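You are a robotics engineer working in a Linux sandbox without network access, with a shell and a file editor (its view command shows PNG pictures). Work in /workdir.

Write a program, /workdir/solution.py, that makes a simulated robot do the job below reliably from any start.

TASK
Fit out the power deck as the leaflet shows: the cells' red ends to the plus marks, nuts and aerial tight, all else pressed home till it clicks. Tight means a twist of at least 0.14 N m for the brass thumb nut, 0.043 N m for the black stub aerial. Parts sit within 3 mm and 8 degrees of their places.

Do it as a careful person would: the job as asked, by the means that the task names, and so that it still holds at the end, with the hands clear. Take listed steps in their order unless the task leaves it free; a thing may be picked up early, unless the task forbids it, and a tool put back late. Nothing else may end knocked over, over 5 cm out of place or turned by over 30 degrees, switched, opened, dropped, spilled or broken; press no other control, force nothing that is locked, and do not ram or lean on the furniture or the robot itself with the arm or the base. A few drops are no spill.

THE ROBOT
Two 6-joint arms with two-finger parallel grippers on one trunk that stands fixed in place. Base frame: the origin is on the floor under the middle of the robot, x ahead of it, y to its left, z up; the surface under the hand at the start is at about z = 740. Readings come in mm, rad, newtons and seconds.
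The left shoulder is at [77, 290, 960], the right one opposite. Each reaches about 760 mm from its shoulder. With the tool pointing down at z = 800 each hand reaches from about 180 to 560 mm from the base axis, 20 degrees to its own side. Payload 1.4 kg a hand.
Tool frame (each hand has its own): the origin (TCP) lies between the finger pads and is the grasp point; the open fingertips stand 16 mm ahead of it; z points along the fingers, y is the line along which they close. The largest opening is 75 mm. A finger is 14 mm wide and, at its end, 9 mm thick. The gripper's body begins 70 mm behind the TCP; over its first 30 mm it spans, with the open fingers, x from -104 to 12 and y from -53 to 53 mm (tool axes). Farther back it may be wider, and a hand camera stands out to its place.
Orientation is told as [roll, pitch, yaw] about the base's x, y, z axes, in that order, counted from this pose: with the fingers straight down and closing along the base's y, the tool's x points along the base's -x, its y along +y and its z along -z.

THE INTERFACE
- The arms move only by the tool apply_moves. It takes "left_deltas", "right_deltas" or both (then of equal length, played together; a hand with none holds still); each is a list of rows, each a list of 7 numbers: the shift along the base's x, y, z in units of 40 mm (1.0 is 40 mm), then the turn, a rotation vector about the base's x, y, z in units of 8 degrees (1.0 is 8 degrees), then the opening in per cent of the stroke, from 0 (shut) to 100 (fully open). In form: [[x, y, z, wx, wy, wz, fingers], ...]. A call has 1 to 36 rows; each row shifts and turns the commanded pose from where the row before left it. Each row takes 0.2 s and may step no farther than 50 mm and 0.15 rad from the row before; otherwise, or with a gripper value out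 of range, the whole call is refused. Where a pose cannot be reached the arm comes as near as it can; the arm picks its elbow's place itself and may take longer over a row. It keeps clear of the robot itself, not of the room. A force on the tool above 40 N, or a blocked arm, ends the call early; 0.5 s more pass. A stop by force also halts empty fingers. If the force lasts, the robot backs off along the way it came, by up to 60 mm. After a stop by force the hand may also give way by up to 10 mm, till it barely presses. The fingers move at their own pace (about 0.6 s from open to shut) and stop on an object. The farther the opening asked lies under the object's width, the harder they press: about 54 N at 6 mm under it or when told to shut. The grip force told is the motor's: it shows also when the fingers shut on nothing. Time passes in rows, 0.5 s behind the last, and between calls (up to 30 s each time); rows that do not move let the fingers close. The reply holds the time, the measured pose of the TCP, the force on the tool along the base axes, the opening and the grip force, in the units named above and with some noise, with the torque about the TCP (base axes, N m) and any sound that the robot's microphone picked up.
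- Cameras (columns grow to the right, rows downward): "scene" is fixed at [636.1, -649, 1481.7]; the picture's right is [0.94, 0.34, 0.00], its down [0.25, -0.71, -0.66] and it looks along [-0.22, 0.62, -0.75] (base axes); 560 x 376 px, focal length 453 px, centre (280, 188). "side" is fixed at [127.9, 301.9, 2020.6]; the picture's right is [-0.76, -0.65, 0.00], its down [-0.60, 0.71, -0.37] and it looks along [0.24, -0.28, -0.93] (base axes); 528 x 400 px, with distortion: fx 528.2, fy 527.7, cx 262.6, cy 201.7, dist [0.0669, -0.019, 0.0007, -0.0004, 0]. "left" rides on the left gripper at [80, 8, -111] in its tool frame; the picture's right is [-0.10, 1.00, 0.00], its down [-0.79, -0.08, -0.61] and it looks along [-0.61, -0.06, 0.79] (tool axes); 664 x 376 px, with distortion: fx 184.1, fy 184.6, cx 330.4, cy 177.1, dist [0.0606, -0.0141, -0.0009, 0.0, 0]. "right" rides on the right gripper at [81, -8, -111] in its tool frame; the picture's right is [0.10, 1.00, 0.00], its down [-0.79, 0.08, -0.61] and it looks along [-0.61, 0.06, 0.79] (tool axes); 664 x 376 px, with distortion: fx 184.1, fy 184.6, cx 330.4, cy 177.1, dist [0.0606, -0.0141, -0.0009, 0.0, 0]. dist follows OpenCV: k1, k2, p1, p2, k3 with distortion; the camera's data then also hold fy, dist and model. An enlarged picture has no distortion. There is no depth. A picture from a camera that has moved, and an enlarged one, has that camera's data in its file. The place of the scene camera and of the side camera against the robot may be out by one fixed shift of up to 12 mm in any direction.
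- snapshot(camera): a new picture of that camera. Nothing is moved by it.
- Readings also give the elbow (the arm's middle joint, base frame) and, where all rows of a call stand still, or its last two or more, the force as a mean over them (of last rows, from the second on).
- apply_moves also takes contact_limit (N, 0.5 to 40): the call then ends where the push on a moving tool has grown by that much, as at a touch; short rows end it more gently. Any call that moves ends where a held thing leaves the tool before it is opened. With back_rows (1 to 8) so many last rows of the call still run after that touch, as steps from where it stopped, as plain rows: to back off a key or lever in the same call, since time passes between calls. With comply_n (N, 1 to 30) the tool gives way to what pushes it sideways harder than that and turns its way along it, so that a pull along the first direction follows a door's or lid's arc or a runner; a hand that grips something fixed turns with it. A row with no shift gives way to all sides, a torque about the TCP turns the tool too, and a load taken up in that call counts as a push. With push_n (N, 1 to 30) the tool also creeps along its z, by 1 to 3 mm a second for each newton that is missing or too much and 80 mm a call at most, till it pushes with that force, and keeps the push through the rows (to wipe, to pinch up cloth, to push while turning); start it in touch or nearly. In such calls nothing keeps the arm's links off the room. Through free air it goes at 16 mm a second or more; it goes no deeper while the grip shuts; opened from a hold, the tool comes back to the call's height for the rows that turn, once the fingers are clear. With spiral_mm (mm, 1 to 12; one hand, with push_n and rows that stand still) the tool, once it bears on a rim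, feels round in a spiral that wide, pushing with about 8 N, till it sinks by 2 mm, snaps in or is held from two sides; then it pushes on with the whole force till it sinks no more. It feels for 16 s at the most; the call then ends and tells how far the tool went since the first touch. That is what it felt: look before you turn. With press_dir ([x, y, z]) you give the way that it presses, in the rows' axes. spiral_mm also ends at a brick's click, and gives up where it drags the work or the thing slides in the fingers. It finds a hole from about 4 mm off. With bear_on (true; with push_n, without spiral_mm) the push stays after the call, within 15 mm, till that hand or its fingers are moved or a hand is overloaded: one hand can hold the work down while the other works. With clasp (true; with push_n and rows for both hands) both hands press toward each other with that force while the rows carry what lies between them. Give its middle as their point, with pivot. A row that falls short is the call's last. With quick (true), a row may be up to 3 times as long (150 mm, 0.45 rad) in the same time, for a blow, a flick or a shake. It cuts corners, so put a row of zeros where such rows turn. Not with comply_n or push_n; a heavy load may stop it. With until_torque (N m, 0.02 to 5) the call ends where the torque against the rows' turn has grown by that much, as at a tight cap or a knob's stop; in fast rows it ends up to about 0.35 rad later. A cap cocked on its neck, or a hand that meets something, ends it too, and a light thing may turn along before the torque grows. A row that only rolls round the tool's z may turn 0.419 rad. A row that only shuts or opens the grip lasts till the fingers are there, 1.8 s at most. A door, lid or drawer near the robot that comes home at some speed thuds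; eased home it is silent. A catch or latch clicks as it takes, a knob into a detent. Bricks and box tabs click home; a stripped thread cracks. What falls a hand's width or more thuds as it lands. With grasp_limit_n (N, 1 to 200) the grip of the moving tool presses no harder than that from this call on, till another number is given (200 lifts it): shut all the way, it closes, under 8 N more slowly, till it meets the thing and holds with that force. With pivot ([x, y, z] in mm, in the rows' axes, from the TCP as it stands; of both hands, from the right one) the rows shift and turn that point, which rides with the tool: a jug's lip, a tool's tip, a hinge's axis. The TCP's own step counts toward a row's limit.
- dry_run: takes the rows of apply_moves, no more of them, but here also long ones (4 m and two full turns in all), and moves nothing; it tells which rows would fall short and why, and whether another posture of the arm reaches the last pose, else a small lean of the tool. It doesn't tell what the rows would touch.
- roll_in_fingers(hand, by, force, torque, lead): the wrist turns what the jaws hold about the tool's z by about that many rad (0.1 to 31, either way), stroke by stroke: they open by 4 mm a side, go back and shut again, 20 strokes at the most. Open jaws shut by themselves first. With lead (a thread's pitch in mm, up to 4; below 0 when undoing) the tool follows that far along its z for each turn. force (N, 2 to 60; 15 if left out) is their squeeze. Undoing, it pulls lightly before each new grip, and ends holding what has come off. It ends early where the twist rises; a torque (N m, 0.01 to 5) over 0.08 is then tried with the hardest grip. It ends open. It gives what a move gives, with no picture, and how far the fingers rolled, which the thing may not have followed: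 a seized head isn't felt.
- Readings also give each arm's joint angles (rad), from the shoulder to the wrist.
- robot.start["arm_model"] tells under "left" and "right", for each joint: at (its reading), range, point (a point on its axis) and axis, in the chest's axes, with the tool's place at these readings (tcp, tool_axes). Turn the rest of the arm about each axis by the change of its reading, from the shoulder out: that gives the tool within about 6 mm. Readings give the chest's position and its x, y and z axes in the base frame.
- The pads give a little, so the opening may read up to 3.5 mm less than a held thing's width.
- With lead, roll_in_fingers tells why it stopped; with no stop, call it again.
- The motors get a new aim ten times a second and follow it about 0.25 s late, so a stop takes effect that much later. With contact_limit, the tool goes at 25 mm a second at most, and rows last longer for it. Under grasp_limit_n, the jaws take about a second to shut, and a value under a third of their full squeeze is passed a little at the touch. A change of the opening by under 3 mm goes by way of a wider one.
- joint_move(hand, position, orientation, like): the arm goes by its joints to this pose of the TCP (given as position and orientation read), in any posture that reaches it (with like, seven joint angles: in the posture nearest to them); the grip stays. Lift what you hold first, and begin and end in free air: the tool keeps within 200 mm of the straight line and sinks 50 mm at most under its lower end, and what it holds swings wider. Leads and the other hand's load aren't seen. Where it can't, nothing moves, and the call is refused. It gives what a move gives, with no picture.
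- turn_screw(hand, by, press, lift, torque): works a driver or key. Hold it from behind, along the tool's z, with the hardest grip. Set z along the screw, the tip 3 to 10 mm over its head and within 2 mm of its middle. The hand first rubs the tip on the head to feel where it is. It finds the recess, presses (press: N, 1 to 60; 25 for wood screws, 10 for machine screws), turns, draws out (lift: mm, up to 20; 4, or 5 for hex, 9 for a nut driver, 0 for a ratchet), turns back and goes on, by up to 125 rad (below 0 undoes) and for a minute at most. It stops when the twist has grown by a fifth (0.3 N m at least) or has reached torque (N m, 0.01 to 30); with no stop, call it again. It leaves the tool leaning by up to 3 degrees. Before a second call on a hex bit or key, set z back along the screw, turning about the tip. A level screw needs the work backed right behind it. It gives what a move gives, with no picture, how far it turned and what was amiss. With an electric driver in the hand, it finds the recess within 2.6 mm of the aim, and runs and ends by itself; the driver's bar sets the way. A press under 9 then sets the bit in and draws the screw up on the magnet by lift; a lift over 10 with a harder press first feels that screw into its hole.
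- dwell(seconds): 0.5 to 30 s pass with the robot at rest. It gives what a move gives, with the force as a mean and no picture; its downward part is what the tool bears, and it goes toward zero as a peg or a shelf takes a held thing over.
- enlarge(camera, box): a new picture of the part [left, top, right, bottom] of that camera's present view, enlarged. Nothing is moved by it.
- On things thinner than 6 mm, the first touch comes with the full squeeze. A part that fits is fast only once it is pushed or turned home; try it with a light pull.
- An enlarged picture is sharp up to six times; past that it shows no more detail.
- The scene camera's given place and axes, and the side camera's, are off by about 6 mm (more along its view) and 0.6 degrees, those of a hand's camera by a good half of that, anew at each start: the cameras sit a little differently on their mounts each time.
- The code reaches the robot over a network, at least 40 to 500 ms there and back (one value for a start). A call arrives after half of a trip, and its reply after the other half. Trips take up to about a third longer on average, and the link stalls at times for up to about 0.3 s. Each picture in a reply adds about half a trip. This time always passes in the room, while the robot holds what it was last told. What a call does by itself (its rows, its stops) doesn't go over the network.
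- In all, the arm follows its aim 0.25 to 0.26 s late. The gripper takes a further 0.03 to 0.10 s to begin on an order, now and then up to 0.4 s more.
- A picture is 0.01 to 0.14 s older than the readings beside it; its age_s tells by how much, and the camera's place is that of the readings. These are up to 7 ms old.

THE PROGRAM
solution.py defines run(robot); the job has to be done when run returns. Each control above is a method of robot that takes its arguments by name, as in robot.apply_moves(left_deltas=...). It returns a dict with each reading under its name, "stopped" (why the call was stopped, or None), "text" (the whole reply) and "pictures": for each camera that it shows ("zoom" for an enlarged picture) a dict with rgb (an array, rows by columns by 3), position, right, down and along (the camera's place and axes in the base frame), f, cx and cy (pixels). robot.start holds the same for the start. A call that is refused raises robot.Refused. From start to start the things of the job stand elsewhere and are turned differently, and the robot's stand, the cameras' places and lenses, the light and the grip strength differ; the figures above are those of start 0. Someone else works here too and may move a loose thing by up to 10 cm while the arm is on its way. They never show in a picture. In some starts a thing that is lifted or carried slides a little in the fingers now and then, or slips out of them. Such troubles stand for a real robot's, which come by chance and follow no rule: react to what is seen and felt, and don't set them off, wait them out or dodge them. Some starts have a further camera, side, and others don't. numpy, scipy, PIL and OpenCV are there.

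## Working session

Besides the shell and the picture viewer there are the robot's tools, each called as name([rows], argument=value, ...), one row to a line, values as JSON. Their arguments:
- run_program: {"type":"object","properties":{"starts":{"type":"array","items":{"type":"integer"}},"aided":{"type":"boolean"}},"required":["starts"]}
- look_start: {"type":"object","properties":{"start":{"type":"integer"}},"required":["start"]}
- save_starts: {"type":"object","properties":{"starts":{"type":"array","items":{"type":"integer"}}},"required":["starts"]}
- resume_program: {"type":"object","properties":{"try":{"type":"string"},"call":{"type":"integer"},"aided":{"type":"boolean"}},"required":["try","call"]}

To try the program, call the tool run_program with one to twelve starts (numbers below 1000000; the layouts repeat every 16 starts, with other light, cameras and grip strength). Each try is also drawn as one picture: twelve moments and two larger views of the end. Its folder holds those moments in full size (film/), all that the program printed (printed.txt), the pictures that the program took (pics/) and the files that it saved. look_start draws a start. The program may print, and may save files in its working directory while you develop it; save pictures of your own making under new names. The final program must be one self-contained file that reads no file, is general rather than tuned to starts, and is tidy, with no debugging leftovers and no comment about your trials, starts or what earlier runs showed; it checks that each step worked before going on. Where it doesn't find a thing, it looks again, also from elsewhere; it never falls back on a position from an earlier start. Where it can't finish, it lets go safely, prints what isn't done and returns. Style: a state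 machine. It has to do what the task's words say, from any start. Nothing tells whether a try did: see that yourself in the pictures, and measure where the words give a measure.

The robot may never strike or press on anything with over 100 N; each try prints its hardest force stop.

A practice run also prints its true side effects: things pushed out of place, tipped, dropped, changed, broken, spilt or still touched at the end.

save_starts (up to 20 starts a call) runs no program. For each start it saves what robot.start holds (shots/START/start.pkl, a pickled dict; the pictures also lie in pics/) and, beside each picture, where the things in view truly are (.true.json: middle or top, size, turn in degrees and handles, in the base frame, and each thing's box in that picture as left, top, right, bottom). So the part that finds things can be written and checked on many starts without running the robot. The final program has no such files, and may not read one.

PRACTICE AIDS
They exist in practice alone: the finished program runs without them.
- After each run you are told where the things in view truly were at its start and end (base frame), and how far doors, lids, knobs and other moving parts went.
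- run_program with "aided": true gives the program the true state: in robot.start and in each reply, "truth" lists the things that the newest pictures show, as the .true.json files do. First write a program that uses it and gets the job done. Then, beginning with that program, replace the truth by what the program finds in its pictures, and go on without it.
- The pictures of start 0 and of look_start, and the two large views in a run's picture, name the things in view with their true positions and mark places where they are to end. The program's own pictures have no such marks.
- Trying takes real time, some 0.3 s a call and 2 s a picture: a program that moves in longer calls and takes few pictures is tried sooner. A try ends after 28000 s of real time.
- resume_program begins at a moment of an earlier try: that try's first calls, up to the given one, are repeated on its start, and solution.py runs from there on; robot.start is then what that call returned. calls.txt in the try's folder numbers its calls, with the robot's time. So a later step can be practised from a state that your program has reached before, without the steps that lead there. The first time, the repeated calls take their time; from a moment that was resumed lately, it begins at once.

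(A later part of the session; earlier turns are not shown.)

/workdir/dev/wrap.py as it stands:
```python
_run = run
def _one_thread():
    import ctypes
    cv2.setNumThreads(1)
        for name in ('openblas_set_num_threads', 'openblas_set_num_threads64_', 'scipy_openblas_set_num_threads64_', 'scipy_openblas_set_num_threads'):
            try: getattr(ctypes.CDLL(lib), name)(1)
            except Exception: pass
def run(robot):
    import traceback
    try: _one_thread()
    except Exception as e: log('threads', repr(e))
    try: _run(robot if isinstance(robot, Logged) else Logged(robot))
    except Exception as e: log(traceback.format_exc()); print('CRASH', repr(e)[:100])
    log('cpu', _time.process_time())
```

```bash
cd /workdir; cat src/d_vision.py; cat dev/x_run.py dev/t3.py dev/var.py dev/wrap.py dev/mk.sh
```

```text
# ---------------------------------------------------------------------------
# Vision: fitting shapes to the edges in a picture
# ---------------------------------------------------------------------------

class Picture:
    """An undistorted picture and its pinhole camera."""

    def __init__(self, data, balance=1.0):
        self.rgb = np.ascontiguousarray(data['rgb'] * balance, np.float32)
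        self.f, self.centre = float(data['f']), np.array([data['cx'], data['cy']], float) - 0.5
        axes = Rotation.from_matrix(np.array([data['right'], data['down'], data['along']]).T).as_matrix()
        self.told = pose(data['position'], axes)
        self.size = np.array(self.rgb.shape[1::-1])
        self.soft = cv2.GaussianBlur(self.rgb, (0, 0), 0.7)

    def pixels(self, points):
        """Where points given in the camera's frame show."""
        return points[..., :2] / np.maximum(points[..., 2:], 1.0) * self.f + self.centre

    def rays(self, pixels):
        pixels = np.asarray(pixels, float)
        return np.concatenate([(pixels - self.centre) / self.f, np.ones(pixels.shape[:-1] + (1,))], -1)

    def contains(self, pixels, border=0):
        return ((pixels >= border) & (pixels <= self.size - 1 - border)).all(-1)

    def painted(self, things):
        """The colour of what these (shape, pose, margin) show at each pixel, or -1; higher solids hide lower ones."""
        colours = np.full(self.size[::-1], -1, np.int8)
        for shape, where, margin in things:
            for solid in sorted(shape.solids, key=lambda solid: solid.rings[..., 2].max()):
                seen = apply(where, solid.rings.reshape(-1, 3))
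                if seen[:, 2].max() > 20:
                    hull = cv2.convexHull(np.clip(np.round(self.pixels(seen)), -2e4, 2e4).astype(np.int32))
                    rim = max(1, round(2 * (margin + solid.rounding) * self.f / seen[:, 2].max()))
                    cv2.fillConvexPoly(colours, hull, solid.colour)
                    cv2.polylines(colours, [hull], True, solid.colour, rim)
        return colours

    def covered(self, things):
        return self.painted(things) >= 0

    def sample(self, pixels):
        grid = np.ascontiguousarray(pixels, np.float32)
        return cv2.remap(self.soft, grid, None, cv2.INTER_LINEAR, borderMode=cv2.BORDER_REPLICATE)


class Outline:
    """The edge points of a shape that show in a picture; `blockers` are (shape, pose, margin) in the camera's frame."""

    def __init__(self, picture, shape, where, blockers=(), most=900, border=3):
        eye = inv(where)[:3, 3]
        points, outward, weight, is_outline = shape.edges_from(eye)
        seen = apply(where, points)
        end_on = np.abs((shape.tangents * (points - eye)).sum(1)) > 0.97 * np.linalg.norm(points - eye, axis=1)
        index = np.flatnonzero((weight > 0) & ~end_on & (seen[:, 2] > 20) & picture.contains(picture.pixels(seen), border))
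        if len(index) > 2 * most:
            index = index[np.linspace(0, len(index) - 1, 2 * most).astype(int)]
        index = index[~shape.hides(points[index], eye)]
        for other, place, margin in blockers:
            into = inv(place)
            index = index[~other.hides(apply(into, seen[index]), into[:3, 3], margin)]
        self.picture, self.index = picture, index
        self.points, self.outward, self.tangents = points[index], outward[index], shape.tangents[index]
        self.weight, self.is_outline = weight[index], is_outline[index]

    def __len__(self):
        return len(self.index)

    def project(self, where):
        """The points in the camera's frame, their pixels and the edges' outward normals in the picture."""
        seen = apply(where, self.points)
        pixels = self.picture.pixels(seen)
        along = self.picture.pixels(seen + 0.1 * self.tangents @ where[:3, :3].T) - pixels
        normals = np.c_[along[:, 1], -along[:, 0]] / np.linalg.norm(along, axis=1, keepdims=True)
        across = self.picture.pixels(seen + 0.1 * self.outward @ where[:3, :3].T) - pixels
        return seen, pixels, normals * np.where((normals * across).sum(1) < 0, -1, 1)[:, None]


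def edge_candidates(picture, pixels, normals, reach, keep=3):
    """The strongest colour steps across each edge point: their offsets in pixels and their strengths."""
    steps = np.arange(-reach - 2, reach + 3)
    line = pixels[:, None] + steps[:, None] * normals[:, None]
    along = np.c_[-normals[:, 1], normals[:, 0]][:, None]
    profile = sum(picture.sample(line + k * along) for k in (-2, 0, 2)) / 3
    slope = np.linalg.norm(profile[:, 2:] - profile[:, :-2], axis=2) / 2
    before, here, after = slope[:, :-2], slope[:, 1:-1], slope[:, 2:]
    peaks = np.where((here >= before) & (here > after), here, 0)
    best = np.argsort(-peaks, axis=1)[:, :keep]
    before, here, after, strength = (np.take_along_axis(a, best, 1) for a in (before, here, after, peaks))
    return best - reach + np.clip((after - before) / np.maximum(2 * (2 * here - before - after), 1e-6), -0.5, 0.5), strength


def edge_jacobian(picture, seen, normals, pivot):
    """How the edge points move along their normals as the shape shifts and turns about `pivot`."""
    depth = seen[:, 2:]
    shift = picture.f / depth * np.c_[normals, -(normals * seen[:, :2]).sum(1, keepdims=True) / depth]
    return np.c_[shift, np.cross(seen - pivot, shift)]


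def spread(axes, shift, turn):
    """Information matrix of a pose known to within `shift` mm and `turn` degrees along the given axes."""
    both = np.kron(np.eye(2), axes[:3, :3])
    return both @ np.diag(1 / np.r_[np.ones(3) * shift, np.ones(3) * turn * DEG] ** 2) @ both.T


class Fit:
    """A shape's pose in the camera's frame, drawn from `guess` to the picture's edges and held by a prior."""

    def __init__(self, picture, shape, guess, prior, information, blockers=(), reaches=(8, 4, 3), most=900):
        self.pose, self.score, self.support, self.count, self.evidence = guess, 0.0, 0.0, 0, np.zeros((6, 6))
        for reach in reaches:
            self.outline = outline = Outline(picture, shape, self.pose, blockers, most)
            if len(outline) < 12:
                return
            _, pixels, normals = outline.project(self.pose)
            offsets, strength = edge_candidates(picture, pixels, normals, reach)
            targets = (pixels * normals).sum(1, keepdims=True) + offsets
            sure = strength ** 2 / (strength ** 2 + 5.0 ** 2)
            sure *= np.sqrt(strength / np.maximum(strength.max(1, keepdims=True), 1e-6))
            for width in np.geomspace(reach * 0.6, max(0.9, reach * 0.2), 5):
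                seen = apply(self.pose, outline.points)
                errors = targets - (picture.pixels(seen) * normals).sum(1, keepdims=True)
                belief = sure / (1 + (errors / width) ** 2) ** 2
                pick = belief.argmax(1)[:, None]
                error, belief = np.take_along_axis(errors, pick, 1)[:, 0], np.take_along_axis(belief, pick, 1)[:, 0]
                jacobian = edge_jacobian(picture, seen, normals, self.pose[:3, 3])
                noise = 0.6 ** 2 + (0.22 * picture.f / seen[:, 2]) ** 2
                weights = belief * outline.weight / noise
                # Glare and blur make a whole outline swell or shrink, which must not be taken for nearness.
                swell = weights * outline.is_outline
                weighted = jacobian.T * weights - np.outer(swell @ jacobian, swell) / (swell.sum() + 5 / noise.mean())
                self.evidence = weighted @ jacobian
                pull = weighted @ error + information @ difference(self.pose, prior)
                self.pose = moved(self.pose, np.linalg.solve(self.evidence + information, pull))
        self.error, self.belief, self.count = error, belief, len(outline)
        matched = (np.abs(errors) < 1.5) & (strength > 3.0)
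        self.score = float(np.average(matched.any(1), weights=outline.weight))
        self.support = outline.weight.sum() * (self.score - 0.4)

    def doubt(self, shift, turn):
        """The covariance of what the picture alone says, with so much added for errors common to all its edges."""
        lever = motion_at(-self.pose[:3, :3] @ self.outline.points.mean(0))
        common = lever @ np.linalg.inv(spread(np.eye(4), shift, turn)) @ lever.T
        return np.linalg.inv(self.evidence + spread(np.eye(4), 100, 60)) + common


def colour_bins(rgb):
    return np.clip(rgb, 0, 255).astype(int) // 8 @ [1024, 32, 1]


def colour_density(rgb, blur):
    counts = np.bincount(colour_bins(rgb).ravel(), minlength=32 ** 3).reshape(32, 32, 32)
    return ndimage.gaussian_filter(counts / counts.sum(), blur).ravel().astype(np.float32)


def appearances(colour, metal, glare=0.2, glare_level=50):
    """How likely a surface is to show in each colour, given shade, a share of glare and the camera's cast."""
    chance, n = np.random.default_rng(0), 40000
    shade = np.exp(chance.normal(-0.2, 0.65, (n, 1)) if metal else chance.normal(0, 0.42, (n, 1)))
    sheen = chance.exponential(np.where(chance.random((n, 1)) < (0.5 if metal else glare), glare_level, 4))
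    return colour_density((np.array(colour) * shade + sheen) * chance.normal(1, 0.07, (n, 3)), 0.8)


APPEARANCES = np.array([appearances(colour, k in (BRASS, STEEL)) for k, colour in enumerate(PALETTE)])
POSSIBLE = (APPEARANCES > 2e-5) | (np.array([appearances(colour, False, 1.0, 90) for colour in PALETTE]) > 1e-5)


def disc(radius):
    return cv2.getStructuringElement(cv2.MORPH_ELLIPSE, (2 * round(radius) + 1,) * 2)


def grown(mask, radius):
    return cv2.dilate(mask.astype(np.uint8), disc(radius)) > 0


def strange(picture, shape, where):
    """A mask of the patches where a shape should show, but something of another colour does."""
    painted, scale = picture.painted([(shape, where, 0)]), picture.f / norm(where[:3, 3])
    odd, bins = painted >= 0, colour_bins(picture.soft)
    for colour in np.unique(painted[odd]):
        odd &= ~(grown(painted == colour, 1.5 * scale) & POSSIBLE[colour][bins])
    return grown(cv2.erode(odd.astype(np.uint8), disc(2 * scale)), 6 * scale)


class Cues:
    """Maps of a shrunken picture: where it shows an edge of each direction, and each colour of the kit."""

    DIRECTIONS = 12

    def __init__(self, picture, shrink, reach, hidden=False):
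        self.picture, self.shrink, self.reach = picture, shrink, reach
        small = cv2.resize(picture.rgb, None, fx=1 / shrink, fy=1 / shrink, interpolation=cv2.INTER_AREA)
        free = cv2.resize(np.zeros(picture.size[::-1], np.uint8) | hidden, small.shape[1::-1]) == 0
        self.common = colour_density(small[free], 1.0) * 0.5 + 1e-5
        colours = self.likeness(np.arange(len(PALETTE))[:, None, None], small)
        small = cv2.GaussianBlur(small, (0, 0), 0.7)
        gx, gy = (cv2.Sobel(small, cv2.CV_32F, *order, scale=1 / 8) for order in ((1, 0), (0, 1)))
        xx, xy, yy = (gx * gx).sum(2), (gx * gy).sum(2), (gy * gy).sum(2)
        edges = []
        for angle in np.arange(self.DIRECTIONS) * math.pi / self.DIRECTIONS:
            c, s = math.cos(angle), math.sin(angle)
            across = np.maximum(c * c * xx + 2 * c * s * xy + s * s * yy, 0)
            edges.append((across / (xx + yy + 1e-3)) ** 4 * np.sqrt(across / (across + 12.0 ** 2)))
        maps = np.where(free, np.concatenate([edges, colours]), np.float32(0.12))
        maps = np.pad(maps, [(0, 0), *[(2 * reach + 1,) * 2] * 2], constant_values=0.12)
        self.windows = np.lib.stride_tricks.sliding_window_view(maps, (2 * reach + 1,) * 2, axis=(1, 2))

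    def likeness(self, colours, rgb):
        """How much more these pixels look like the given colours of the kit than like the picture at large."""
        likely = APPEARANCES[colours, colour_bins(rgb)]
        return likely / (likely + self.common[colour_bins(rgb)])

    def gather(self, pixels, channels):
        spots = np.round((pixels + 0.5) / self.shrink - 0.5).astype(int) + self.reach + 1
        spots = np.clip(spots, 0, np.array(self.windows.shape[2:0:-1]) - 1)
        return self.windows[channels, spots[..., 1], spots[..., 0]]

    def edge_match(self, pixels, normals):
        """For each shift within reach, the mean response at these edge points."""
        ways = np.round(np.arctan2(normals[..., 1], normals[..., 0]) / math.pi * self.DIRECTIONS).astype(int)
        return self.gather(pixels, ways % self.DIRECTIONS).mean(-3)

    def colour_match(self, pixels, colours):
        return self.gather(pixels, self.DIRECTIONS + colours).mean(-3)


def by_weight(weights, count):
    """Indices spread evenly over the weights."""
    return np.searchsorted(np.cumsum(weights), (np.arange(count) + 0.5) / count * weights.sum())


def swung(picture, where, shift):
    """The pose turned about the camera so that the picture's middle shifts by so many pixels."""
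    a, b = unit(picture.rays(picture.size / 2)), unit(picture.rays(picture.size / 2 + shift))
    return pose(turn=rot(np.cross(a, b))) @ where


def search(picture, shape, guesses, radius, blockers=(), keep=3, shrink=2):
    """The best matches of a shape's edges within `radius` pixels of the guessed poses, best first."""
    cues, found = Cues(picture, shrink, int(radius / shrink)), []
    for guess in guesses:
        outline = Outline(picture, shape, guess, blockers, most=200)
        if len(outline) < 12:
            continue
        _, pixels, normals = outline.project(guess)
        chosen = by_weight(outline.weight, 150)
        scores = cues.edge_match(pixels[chosen], normals[chosen])
        for _ in range(2):
            _, score, _, at = cv2.minMaxLoc(scores)
            found.append((score, swung(picture, guess, (np.array(at) - cues.reach) * shrink)))
            cv2.circle(scores, at, 4, 0, -1)
    found.sort(key=lambda item: -item[0])
    return [where for _, where in found[:keep]]


def locate(picture, shape, guess, covariance, blockers=(), good=0.75):
    """Fit a shape whose pose in the camera's frame is known to within a covariance, searching till the fit is good."""
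    outline, information = Outline(picture, shape, guess, blockers, most=200), np.linalg.inv(covariance)
    doubt, chance, fits = 0.0, np.random.default_rng(0), []
    if len(outline) >= 12:
        seen, _, normals = outline.project(guess)
        jacobian = edge_jacobian(picture, seen, normals, guess[:3, 3])
        doubt = math.sqrt(np.percentile((jacobian @ covariance * jacobian).sum(1), 80))
    if doubt <= 3:
        return Fit(picture, shape, guess, guess, information, blockers, (8, 5, 3))
    best, middle = None, outline.points.mean(0)
    for scale in (1.3, 0.7, 2.0, 0.7):
        about = best.pose if scale < 1 else guess
        starts = [about]
        for change in chance.multivariate_normal(np.zeros(6), scale ** 2 * covariance, 40 if doubt > 9 else 12):
            other = moved(about, change)
            starts.append(swung(picture, other, picture.pixels(apply(about, middle)) - picture.pixels(apply(other, middle))))
        starts = search(picture, shape, starts, min(2.7 * scale * doubt, 150), blockers, keep=4, shrink=3 if doubt > 9 else 2)
        fits += [Fit(picture, shape, start, guess, information, blockers, (14, 9, 6, 4, 3)) for start in starts or [guess]]
        best = max(fits, key=lambda fit: fit.support)
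        if best.score > good:
            break
    return best


def white_balance(picture, shape, where):
    """Gains that take the camera's colour cast off the cream parts of a shape."""
    surface, solids = shape.surface_from(inv(where)[:3, 3], 400)
    pixels = picture.pixels(apply(where, surface))
    rgb = picture.sample(pixels[None])[0][picture.contains(pixels) & (shape.colours[solids] == CREAM)]
    rgb = rgb[(rgb.max(1) < 245) & (rgb.min(1) > 110)]
    if len(rgb) < 15:
        return np.ones(3)
    gains = np.median(PALETTE[CREAM] / rgb * rgb.mean(1, keepdims=True), axis=0)
    return gains / gains.mean()


class Posture:
    """One way in which a shape can rest on the table, with templates to find it by."""

    def __init__(self, shape, rest, turns):
        self.shape, self.rest, self.turns, self.templates = shape, rest, np.asarray(turns), {}
        self.height = apply(rest, shape.corners)[:, 2].max()

    def seen_from(self, elevation):
        """Edge points, their tangents, surface points and their colours at each turn, for an eye toward +x."""
        if elevation not in self.templates:
            shape, rows, views = self.shape, [], {}
            for turn in self.turns:
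                near = round(turn / 0.26)
                if near not in views:
                    eye = apply(inv(self.rest) @ pose(turn=rot_z(-0.26 * near) @ rot_y(-elevation)), [350, 0, 0])
                    points, _, weight, _ = shape.edges_from(eye)
                    edge = by_weight(weight, 250)
                    edge = edge[~shape.hides(points[edge], eye)]
                    edge = edge[by_weight(np.ones(len(edge)), 56)]
                    surface, solids = shape.surface_from(eye, 40)
                    views[near] = points[edge], points[edge] + 0.1 * shape.tangents[edge], surface, shape.colours[solids]
                where = pose(turn=rot_z(turn)) @ self.rest
                rows.append([*(apply(where, points) for points in views[near][:3]), views[near][3]])
            self.templates[elevation] = [np.array(column) for column in zip(*rows)]
        return self.templates[elevation]

    def match(self, cues, camera, pixel):
        """The best score and pose of this posture round a pixel."""
        picture = cues.picture
        place = ground(picture, camera, pixel, TABLE_Z + self.height / 2) - [0, 0, self.height / 2]
        eye = unit(camera[:3, 3] - place)
        facing = rot_z(math.atan2(eye[1], eye[0]))
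        *points, colours = self.seen_from(round(math.asin(eye[2]) / 0.17) * 0.17)
        edge, ahead, surface = (picture.pixels(apply(inv(camera) @ pose(place, facing), p)) for p in points)
        scores = cues.colour_match(surface, colours)
        if scores.max() < 0.3:
            return 0.0, None
        scores *= cues.edge_match(edge, (ahead - edge)[..., ::-1] * [1, -1])
        turn, row, column = np.unravel_index(scores.argmax(), scores.shape)
        pixel = pixel + (np.array([column, row]) - cues.reach) * cues.shrink
        place = ground(picture, camera, pixel, TABLE_Z + self.height / 2) - [0, 0, self.height / 2]
        return float(scores.max()), pose(place, facing @ rot_z(self.turns[turn])) @ self.rest


def ground(picture, camera, pixels, z=TABLE_Z):
    """Where the rays through pixels come down to a height."""
    rays = picture.rays(pixels) @ camera[:3, :3].T
    return camera[:3, 3] + rays * (z - camera[2, 3]) / np.minimum(rays[..., 2:], -1e-3)
# dev driver: logs states, keeps a pickled job for resume_program
import io as _io, os as _os, zlib as _zlib, base64 as _b64
_SEATS = list(SEATS)
class _P(_pickle.Pickler):
    def persistent_id(s, o):
        if isinstance(o, Logged): return ('robot',)
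        if isinstance(o, Kind): return ('kind', o.name)
        if isinstance(o, Shape): return ('shape',)
        if isinstance(o, Seat): return ('seat', _SEATS.index(o))
        if isinstance(o, Posture): return ('none',)
        if isinstance(o, type) and o.__module__ == __name__: return ('class', o.__name__)
        if isinstance(o, np.ndarray) and o.dtype == np.uint8 and o.ndim == 3: return ('zeros', o.shape)
    def reducer_override(s, o):
        return NotImplemented
def _dump(job, state):
    b = _io.BytesIO(); places = job.bench.places; job.bench.places = None
    _P(b).dump((job, state.__name__)); job.bench.places = places
    with open('states.pkl', 'ab') as f: _pickle.dump((_R[0].n - 1, state.__name__, job.part and job.part.kind.name, _zlib.compress(b.getvalue())), f)
def _load(robot, blob):
    kinds = {k.name: k for k in globals().values() if isinstance(k, Kind)}
    class U(_pickle.Unpickler):
        def persistent_load(s, p):
            return robot if p[0] == 'robot' else _SEATS[p[1]] if p[0] == 'seat' else kinds[p[1]] if p[0] == 'kind' else globals()[p[1]] if p[0] == 'class' else np.zeros(p[1], np.uint8) if p[0] == 'zeros' else None
    job, name = U(_io.BytesIO(_zlib.decompress(blob))).load()
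    job.bench.places = Bench(job.bench.deck).places; job.bench.set_fitted(None, None)
    if not hasattr(job.bench, 'mat'): job.bench.mat = np.zeros_like(job.bench.seen)
    fresh = Job.__new__(Job); fresh.__dict__.update(_fresh(robot, job)); fresh.__dict__.update({k: v for k, v in job.__dict__.items() if k != 'postures'})
    return fresh, name
def _fresh(robot, job):
    global Hand
    H = Hand; Hand = lambda *a: None
    try: return Job(robot).__dict__
    finally: Hand = H
RESUME = None
def _begin(robot):
    if RESUME is None:
        job = Job(robot); return job, job.find_deck
    job, name = _load(robot, _b64.b64decode(RESUME)); return job, getattr(job, name)
def run(robot):
    job, state = _begin(robot)
    if hasattr(job, 'setup'): job.setup(robot)
    while state:
        name = getattr(state, '__name__', 'recover')
        if job.bench and name not in ('survey', 'recover'): _dump(job, state)
        if name == 'choose': log('== choose  t', max(h.time for h in job.hands), 'cpu', round(_time.process_time()))
        try: state = state()
        except (Trouble, robot.Refused) as trouble: state = functools.partial(job.recover, trouble)
        except Exception as e:
            import traceback; log(traceback.format_exc()); print('CRASH', repr(e)[:80]); job.troubles += 10; state = functools.partial(job.recover, e)
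    log('END', job.failure, [s.kind.name for s in job.empty_seats], 'ear', job.ear.clicks, job.ear.pops); print('END', job.failure, len(job.empty_seats))
# experiment: subsets and variants by start number, skip a part on failure, time limit
import re as _re
def setup(self, robot):
    global START, T0, ONLY, SKIPPED, LIMIT, TRIES
    START=int(_re.findall(r'start(\d+)',_os.getcwd())[-1]) if 'start' in _os.getcwd() else int(_re.findall(r'(\d+)',_os.getcwd())[-1])
    T0=_time.time(); SKIPPED=[]; ONLY=KINDS; LIMIT=3300; TRIES=6
    variant(START); log('variant',START,_os.getcwd(),[k.name for k in ONLY],PIVOT_GRIP,AERIAL.thread.starting_grip)
Job.setup=setup
Job.empty_seats=property(lambda j:[s for s in SEATS if (not j.bench or s not in j.bench.fitted) and s.kind in ONLY and s not in SKIPPED and _time.time()-T0<LIMIT])
def give_up(self,why):
    log('GIVE UP',why); print('skip:',why)
    if self.part is None or len(SKIPPED)>4: return None
    for h in self.hands:
        if h.held: h.held=None; h.grip(h.gap+8); h.shift([0,0,30])
    SKIPPED.append(self.part.seats[0]); self.part=self.move=None; self.troubles=0
    return self.choose
Job.give_up=give_up
def _limited(f,test):
    def g(self):
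        if test(self.part) or _time.time()-T0>LIMIT+200: return self.give_up('many tries')
        return f(self)
    g.__name__=f.__name__; return g
Job.plan=_limited(Job.plan,lambda p:p.tries>TRIES); Job.replan=_limited(Job.replan,lambda p:p.tries>TRIES+1); Job.search=_limited(Job.search,lambda p:p.searches>2)
_calibrate=Job.calibrate
def calibrate(self):
    state=_calibrate(self)
    if self.sought: self.sought={k:n for k,n in self.sought.items() if k in ONLY}
    return state
Job.calibrate=calibrate
def variant(n):
    global LIMIT, TRIES
    LIMIT=6000; TRIES=9
_run = run
def _one_thread():
    import ctypes
    cv2.setNumThreads(1)
        for name in ('openblas_set_num_threads', 'openblas_set_num_threads64_', 'scipy_openblas_set_num_threads64_', 'scipy_openblas_set_num_threads'):
            try: getattr(ctypes.CDLL(lib), name)(1)
            except Exception: pass
def run(robot):
    import traceback
    try: _one_thread()
    except Exception as e: log('threads', repr(e))
    try: _run(robot if isinstance(robot, Logged) else Logged(robot))
    except Exception as e: log(traceback.format_exc()); print('CRASH', repr(e)[:100])
    log('cpu', _time.process_time())
#!/bin/bash
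# mk.sh [dev files...] : build solution.py from src (+ dev wrappers)
cd /workdir; cat src/[a-z]_*.py > solution.py; if [ $# -gt 0 ]; then cat dev/log.py "$@" >> solution.py; fi; python3 -m py_compile solution.py && wc -l solution.py
```

```bash
cd /workdir; mkdir -p old; cp -r src old/src_023; cat dev/pl.py dev/st.py; sed -n 1,200p dev/fake.py; cat dev/log.py
```

```text
# pl.py run call : replan from a saved 'plan' state
exec(open('/workdir/dev/st.py').read()); import time, os
for a in sys.argv[1:]:
    run,call=a.split(':'); job=job_at(run,int(call),'plan'); job.part.felt_rise=None
    job.part.tries=1; job.part.mishaps=job.part.mishaps[:int(os.environ.get('M',0))] if 'os' in globals() else []
    t=time.time(); print(job.thing.middle, job.thing.pose[2,:3]); job.plan(); m=job.move
    if m: 
        tool=m.start@m.grasp.tool; print('   tool z',tool[:3,2],'y',tool[:3,1],'margin',m.hand.model.margin(tool),'goal',m.goal[:3,3],'open',m.grasp.opening,'gcost',round(m.grasp.cost,2),'%.1fs'%(time.time()-t))
import sys,glob,pickle; sys.path.insert(0,'/workdir/dev')
from data import *
for f in sorted(glob.glob('/workdir/src/[a-z]_*.py')): exec(compile(open(f).read(),f,'exec'))
exec(open('/workdir/dev/log.py').read()); exec(open('/workdir/dev/x_run.py').read())
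def log(*a):
    if VERBOSE and not (isinstance(a[0],str) and a[0]=='sight'): print(*a)
VERBOSE=True
def states(run):
    out=[]
    with open(f'/workdir/runs/{run}/states.pkl','rb') as f:
        while True:
            try: out.append(pickle.load(f))
            except EOFError: break
    return out
def job_at(run,call,name=None):
    s=[s for s in states(run) if s[0]<=call and name in (None,s[1])][-1]; print('state',s[:3])
    return _load(None,s[3])[0]
def picture_at(run,n,balance=1.0,P={}):
    if run not in P: P[run]=pictures(run)
    m=dict(P[run][n]['meta']); m['rgb']=rgb(P[run][n]); return Picture(m,balance)
def overlay(p,items,name='/workdir/pics/m.png',scale=1.5):
    im=cv2.resize(p.rgb.clip(0,255).astype(np.uint8),None,fx=scale,fy=scale,interpolation=cv2.INTER_CUBIC)
    for k,(shape,where) in enumerate(items):
        o=Outline(p,shape,where)
        if len(o):
            for x,y in (o.project(where)[1]+.5)*scale: cv2.circle(im,(int(x),int(y)),0,[(255,0,255),(0,255,0),(255,255,0)][k%3],1)
    if name: cv2.imwrite(name,im[:,:,::-1])
    return im
# logic test without the simulator: the world is as the program believes it
import sys,os; os.makedirs('/tmp/fake',exist_ok=True)
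exec(open('/workdir/dev/st.py').read()); import json,time
LAY={int(k):v for k,v in json.load(open('/workdir/dev/layouts.json')).items()}
DK={n:(380,40,-90) for n in range(16)}; DK.update({0:(380,-60,-90),6:(330,-110,-90),9:(380,-110,-90),12:(346,262,-45),**{k:(330,-10,-90) for k in (3,4,10,11,15)}})
NAMES={'green main board':BOARD,'brass thumb nut':NUT,'teal round cell':CELL,'orange cell clamp':CLAMP,'finned motor driver':DRIVER,'green charger module':CHARGER,'red fuse':RED_FUSE,'blue fuse':BLUE_FUSE,'black relay':RELAY,'grey radio receiver':RECEIVER,'black stub aerial':AERIAL,'yellow arming link':LINK}
OUT=[]
def log(*a):
    if a[0] in ('plan','replan','pivot','TROUBLE','no plan','  span') or os.environ.get('V'): OUT.append(' '.join(str(round(x,1)) if isinstance(x,float) else str(x) for x in a))
class Fake:
    class Refused(Exception): pass
    def __init__(s,n):
        s.start=pickle.load(open(f'/workdir/shots/{n}/start.pkl','rb')); s.r={k:v for k,v in s.start.items() if k!='pictures'}; s.calls=s.rows=0; s.turned=0
        s.aim={h:tool_pose(s.r[h+'_position'],s.r[h+'_orientation']) for h in ('left','right')}
    def apply_moves(s,grasp_limit_n=None,**kw):
        (k,rows),=kw.items(); h=k[:-7]; hand=[x for x in s.job.hands if x.side==h][0]; job=s.job; s.calls+=1; s.rows+=len(rows); before=s.aim[h]
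        for r in rows:
            assert norm(r[:3])*40<=50 and norm(r[3:6])*8*DEG<=.15,r
            s.aim[h]=moved(s.aim[h],np.r_[np.array(r[:3])*40,np.array(r[3:6])*8*DEG])
            if hand.kinematics.inverse(s.aim[h]) is None: OUT.append('UNREACHABLE ROW')
        p=s.aim[h].copy(); low=apply(p,gripper(20).corners)[:,2].min()-TABLE_Z; rep=dict(s.r,stopped=None,text=''); gap=rows[-1][6]*.75
        if hand.held:
            w=p@hand.held.pose; low=min(low,hand.held.kind.lowest(w)-TABLE_Z)
            if job.move.seat is not None and norm((w-job.move.goal)[:2,3])<4: low=min(low,(w-job.move.goal)[2,3]-(4.5 if hand.held.kind is NUT else 2.5)*bool(hand.held.kind.thread))
            if s.state=='gauge': low=min(low,(w-job.move.goal)[2,3])
        if gap==0 and s.state!='push_home': gap=job.move.grasp.width-1
        s.r['t']+=1.2+.2*len(rows)
        push=max(0,-low); p[2,3]+=push*(1-.16*2.2); T=0.04
        if push>3 and hand.held and hand.held.kind.clicks and not job.clicked and job.move.seat: rep['heard']='snap'
        if s.state=='screw' and rows[-1][6]==0:
            s.turned-=sum(r[5] for r in rows)*8*DEG
            if s.turned>12: T=0.4 if s.turned>17 else .15; p=turned_about(p[:3,3],rot_z(T/10))@p
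        elif s.state!='screw': s.turned=0
        s.r.update({h+'_position':p[:3,3].tolist(),h+'_orientation':Rotation.from_matrix(p[:3,:3]@TOOL_DOWN).as_euler('xyz').tolist(),h+'_finger_gap':gap,h+'_contact_force':[0,0,2.2*push],h+'_wrist_torque':[0,0,T]})
        rep.update(s.r); return rep
class V: camera=np.eye(4); blockers=[]
Bench.view=lambda s,hand,*a,**k:V; Bench.observe=Bench.measure_board=lambda *a:None
class Match:
    def __init__(s,view,thing,*a,**k):
        s.thing=Thing(thing.kind,thing.pose); s.agreement=s.score=s.support=.9; s.fit=s
        if JOB[0].move.stroke and JOB[0].move.hand.held : s.support=-apart(thing.pose,JOB[0].move.hand.tool@inv(JOB[0].move.stroke.after))
JOB=[None]
def world(n):
    r=Fake(n); job=JOB[0]=r.job=Job(r); x,y,a=DK[n]; b=job.bench=Bench(pose([x,y,749],rot_z(a*DEG))); L=apply(inv(b.deck),b.places)
    for h in job.hands: h.model.sightings=[(0,)]*(5 if n!=12 or h.side=='left' else 0)
    b.ceiling[(L[...,1]<280)&(L[...,1]>-140)&(L[...,0]>-310)&(L[...,0]<330)]=0; b.seen[:]=True; b.mat[(L[...,1]<230)&(L[...,1]>-100)&(L[...,0]>-230)&(L[...,0]<260)]=True
    for t in LAY[n]:
        if t['name'] in NAMES:
            K=NAMES[t['name']]; p=pose([*t['centre'][:2],TABLE_Z],rot_z(t['yaw']*DEG))@K.usual.rest
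            if K is CELL: p[2,3]+=t['foot_top_z'][0]-740
            b.things.append(Thing(K,p)); b.ceiling[np.linalg.norm((b.places-t['centre'])[...,:2],axis=2)<K.radius+40]=0
    only=os.environ.get('ONLY')
    if only:
        first=min(i for i,s in enumerate(SEATS) if any(w in s.kind.name for w in only.split(',')))
        for s in SEATS[:first]: b.things.remove(b.loose(s.kind)[0]); b.set_fitted(s,b.goal(s))
        Job.empty_seats=property(lambda j:[s for s in SEATS if s not in j.bench.fitted and any(w in s.kind.name for w in only.split(','))])
    job.sought={}; return r,job
def go(r,job):
    state=job.choose
    while state:
        r.state=getattr(state,'__name__','recover')
        try: state=state()
        except Trouble as e: OUT.append('in '+r.state); state=functools.partial(job.recover,e)
def brief():
    import re
    s=' | '.join(OUT); OUT.clear()
    s=re.sub(r'(plan [^|]*) rough',r'RR \1',s)
    s=re.sub(r'plan (?:\w+ )?(\w{3,4})\w* ([lr])\w+ tilt ([\d.]+) cost ([\d.]+) seat (None)?[^|]*',lambda m:'%s %s%.0f(%s)%s '%(m[1],m[2].upper(),float(m[3]),m[4],'>' if m[5] else ''),s)
    s=re.sub(r'pivot wall \[ *([-\d.]+) +([-\d.]+)[^]]*\] lean ([\d.]+) slant ([-\d.]+) by ([\d.]+)[^|]*',lambda m:'P%.0f,%.0f/%.0f/%.0f '%(float(m[1]),float(m[2]),float(m[3]),float(m[5])),s)
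    s=re.sub(r'replan tilt ([\d.]+) cost ([\d.]+) (None)?[^|]*',lambda m:'r%.0f(%s)%s '%(float(m[1]),m[2],'>' if m[3] else ''),s)
    return re.sub(r'  span (\d+) \d+',r's\1',s).replace('| ','')
if __name__=='__main__':
  for n in map(int,sys.argv[1:]):
    r,job=world(n); t=time.time(); go(r,job); print(n,'\n'.join(OUT) if os.environ.get('V') else brief(),'calls',r.calls,'rows',r.rows,'t',round(r.r['t']),job.failure,len(job.empty_seats),'%.0fs'%(time.time()-t),flush=True)


# ---- development only ----
import pickle as _pickle, time as _time
np.set_printoptions(precision=2, suppress=True, linewidth=200)
_LOG = None; _R = [None]
def log(*a):
    global _LOG
    if _LOG is None: _LOG = open('dbg.txt', 'w', buffering=1)
    if a and isinstance(a[0], str) and a[0] == 'sight':
        _, h, fit, guess = a; d = difference(guess, fit.pose)
        if fit.count: d = motion_at(fit.pose[:3, :3] @ fit.outline.points.mean(0)) @ d
        a = ('sight', h.side, 'score %.2f' % fit.score, fit.count, d[:3], d[3:] / DEG)
    print(_R[0].n - 1 if _R[0] else '', *[round(x, 2) if isinstance(x, float) else x for x in a], file=_LOG)
def keep(tag, **things):
    with open('keep.pkl', 'ab') as f: _pickle.dump((_R[0].n - 1, tag, things), f)
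class Logged:
    def __init__(self, robot):
        self._r = robot; self.Refused = robot.Refused; self.start = robot.start; self.log = []; self.n = 0
        self.f = open('log.pkl', 'wb'); _R[0] = self
        self._put('start', {}, robot.start, 0)
    def _put(self, name, kw, r, dt):
        r2 = dict(r); r2['pictures'] = {c: {k: v for k, v in p.items() if k != 'rgb'} for c, p in r.get('pictures', {}).items()}
        _pickle.dump((self.n, name, kw, r2, dt), self.f); self.f.flush(); self.n += 1
    def __getattr__(self, name):
        def call(**kw):
            t = _time.time()
            r = getattr(self._r, name)(**kw)
            self._put(name, kw, r, _time.time() - t)
            return r
        return call
```

```bash
cd /workdir; ls; for d in runs/023* tries/023* 023*; do [ -d $d ] && echo $d $(tail -1 $d/dbg.txt); done 2>/dev/null | head -20
```

```text
__pycache__
dev
mont.py
old
pics
runs
shots
solution.py
src
start0
t1.py
runs/023_start128 1241 cpu 954.44
runs/023_start129 878 cpu 369.67
runs/023_start130 896 cpu 1655.4
runs/023_start132 1127 cpu 531.34
runs/023_start133 1325 cpu 709.07
runs/023_start134 1184 cpu 1048.57
runs/023_start135 1294 cpu 738.34
runs/023_start137 1111 cpu 803.52
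runs/023_start138 1019 cpu 735.95
runs/023_start140 1121 cpu 553.98
runs/023_start141 1029 cpu 505.94
runs/023_start142 1087 cpu 527.47
```

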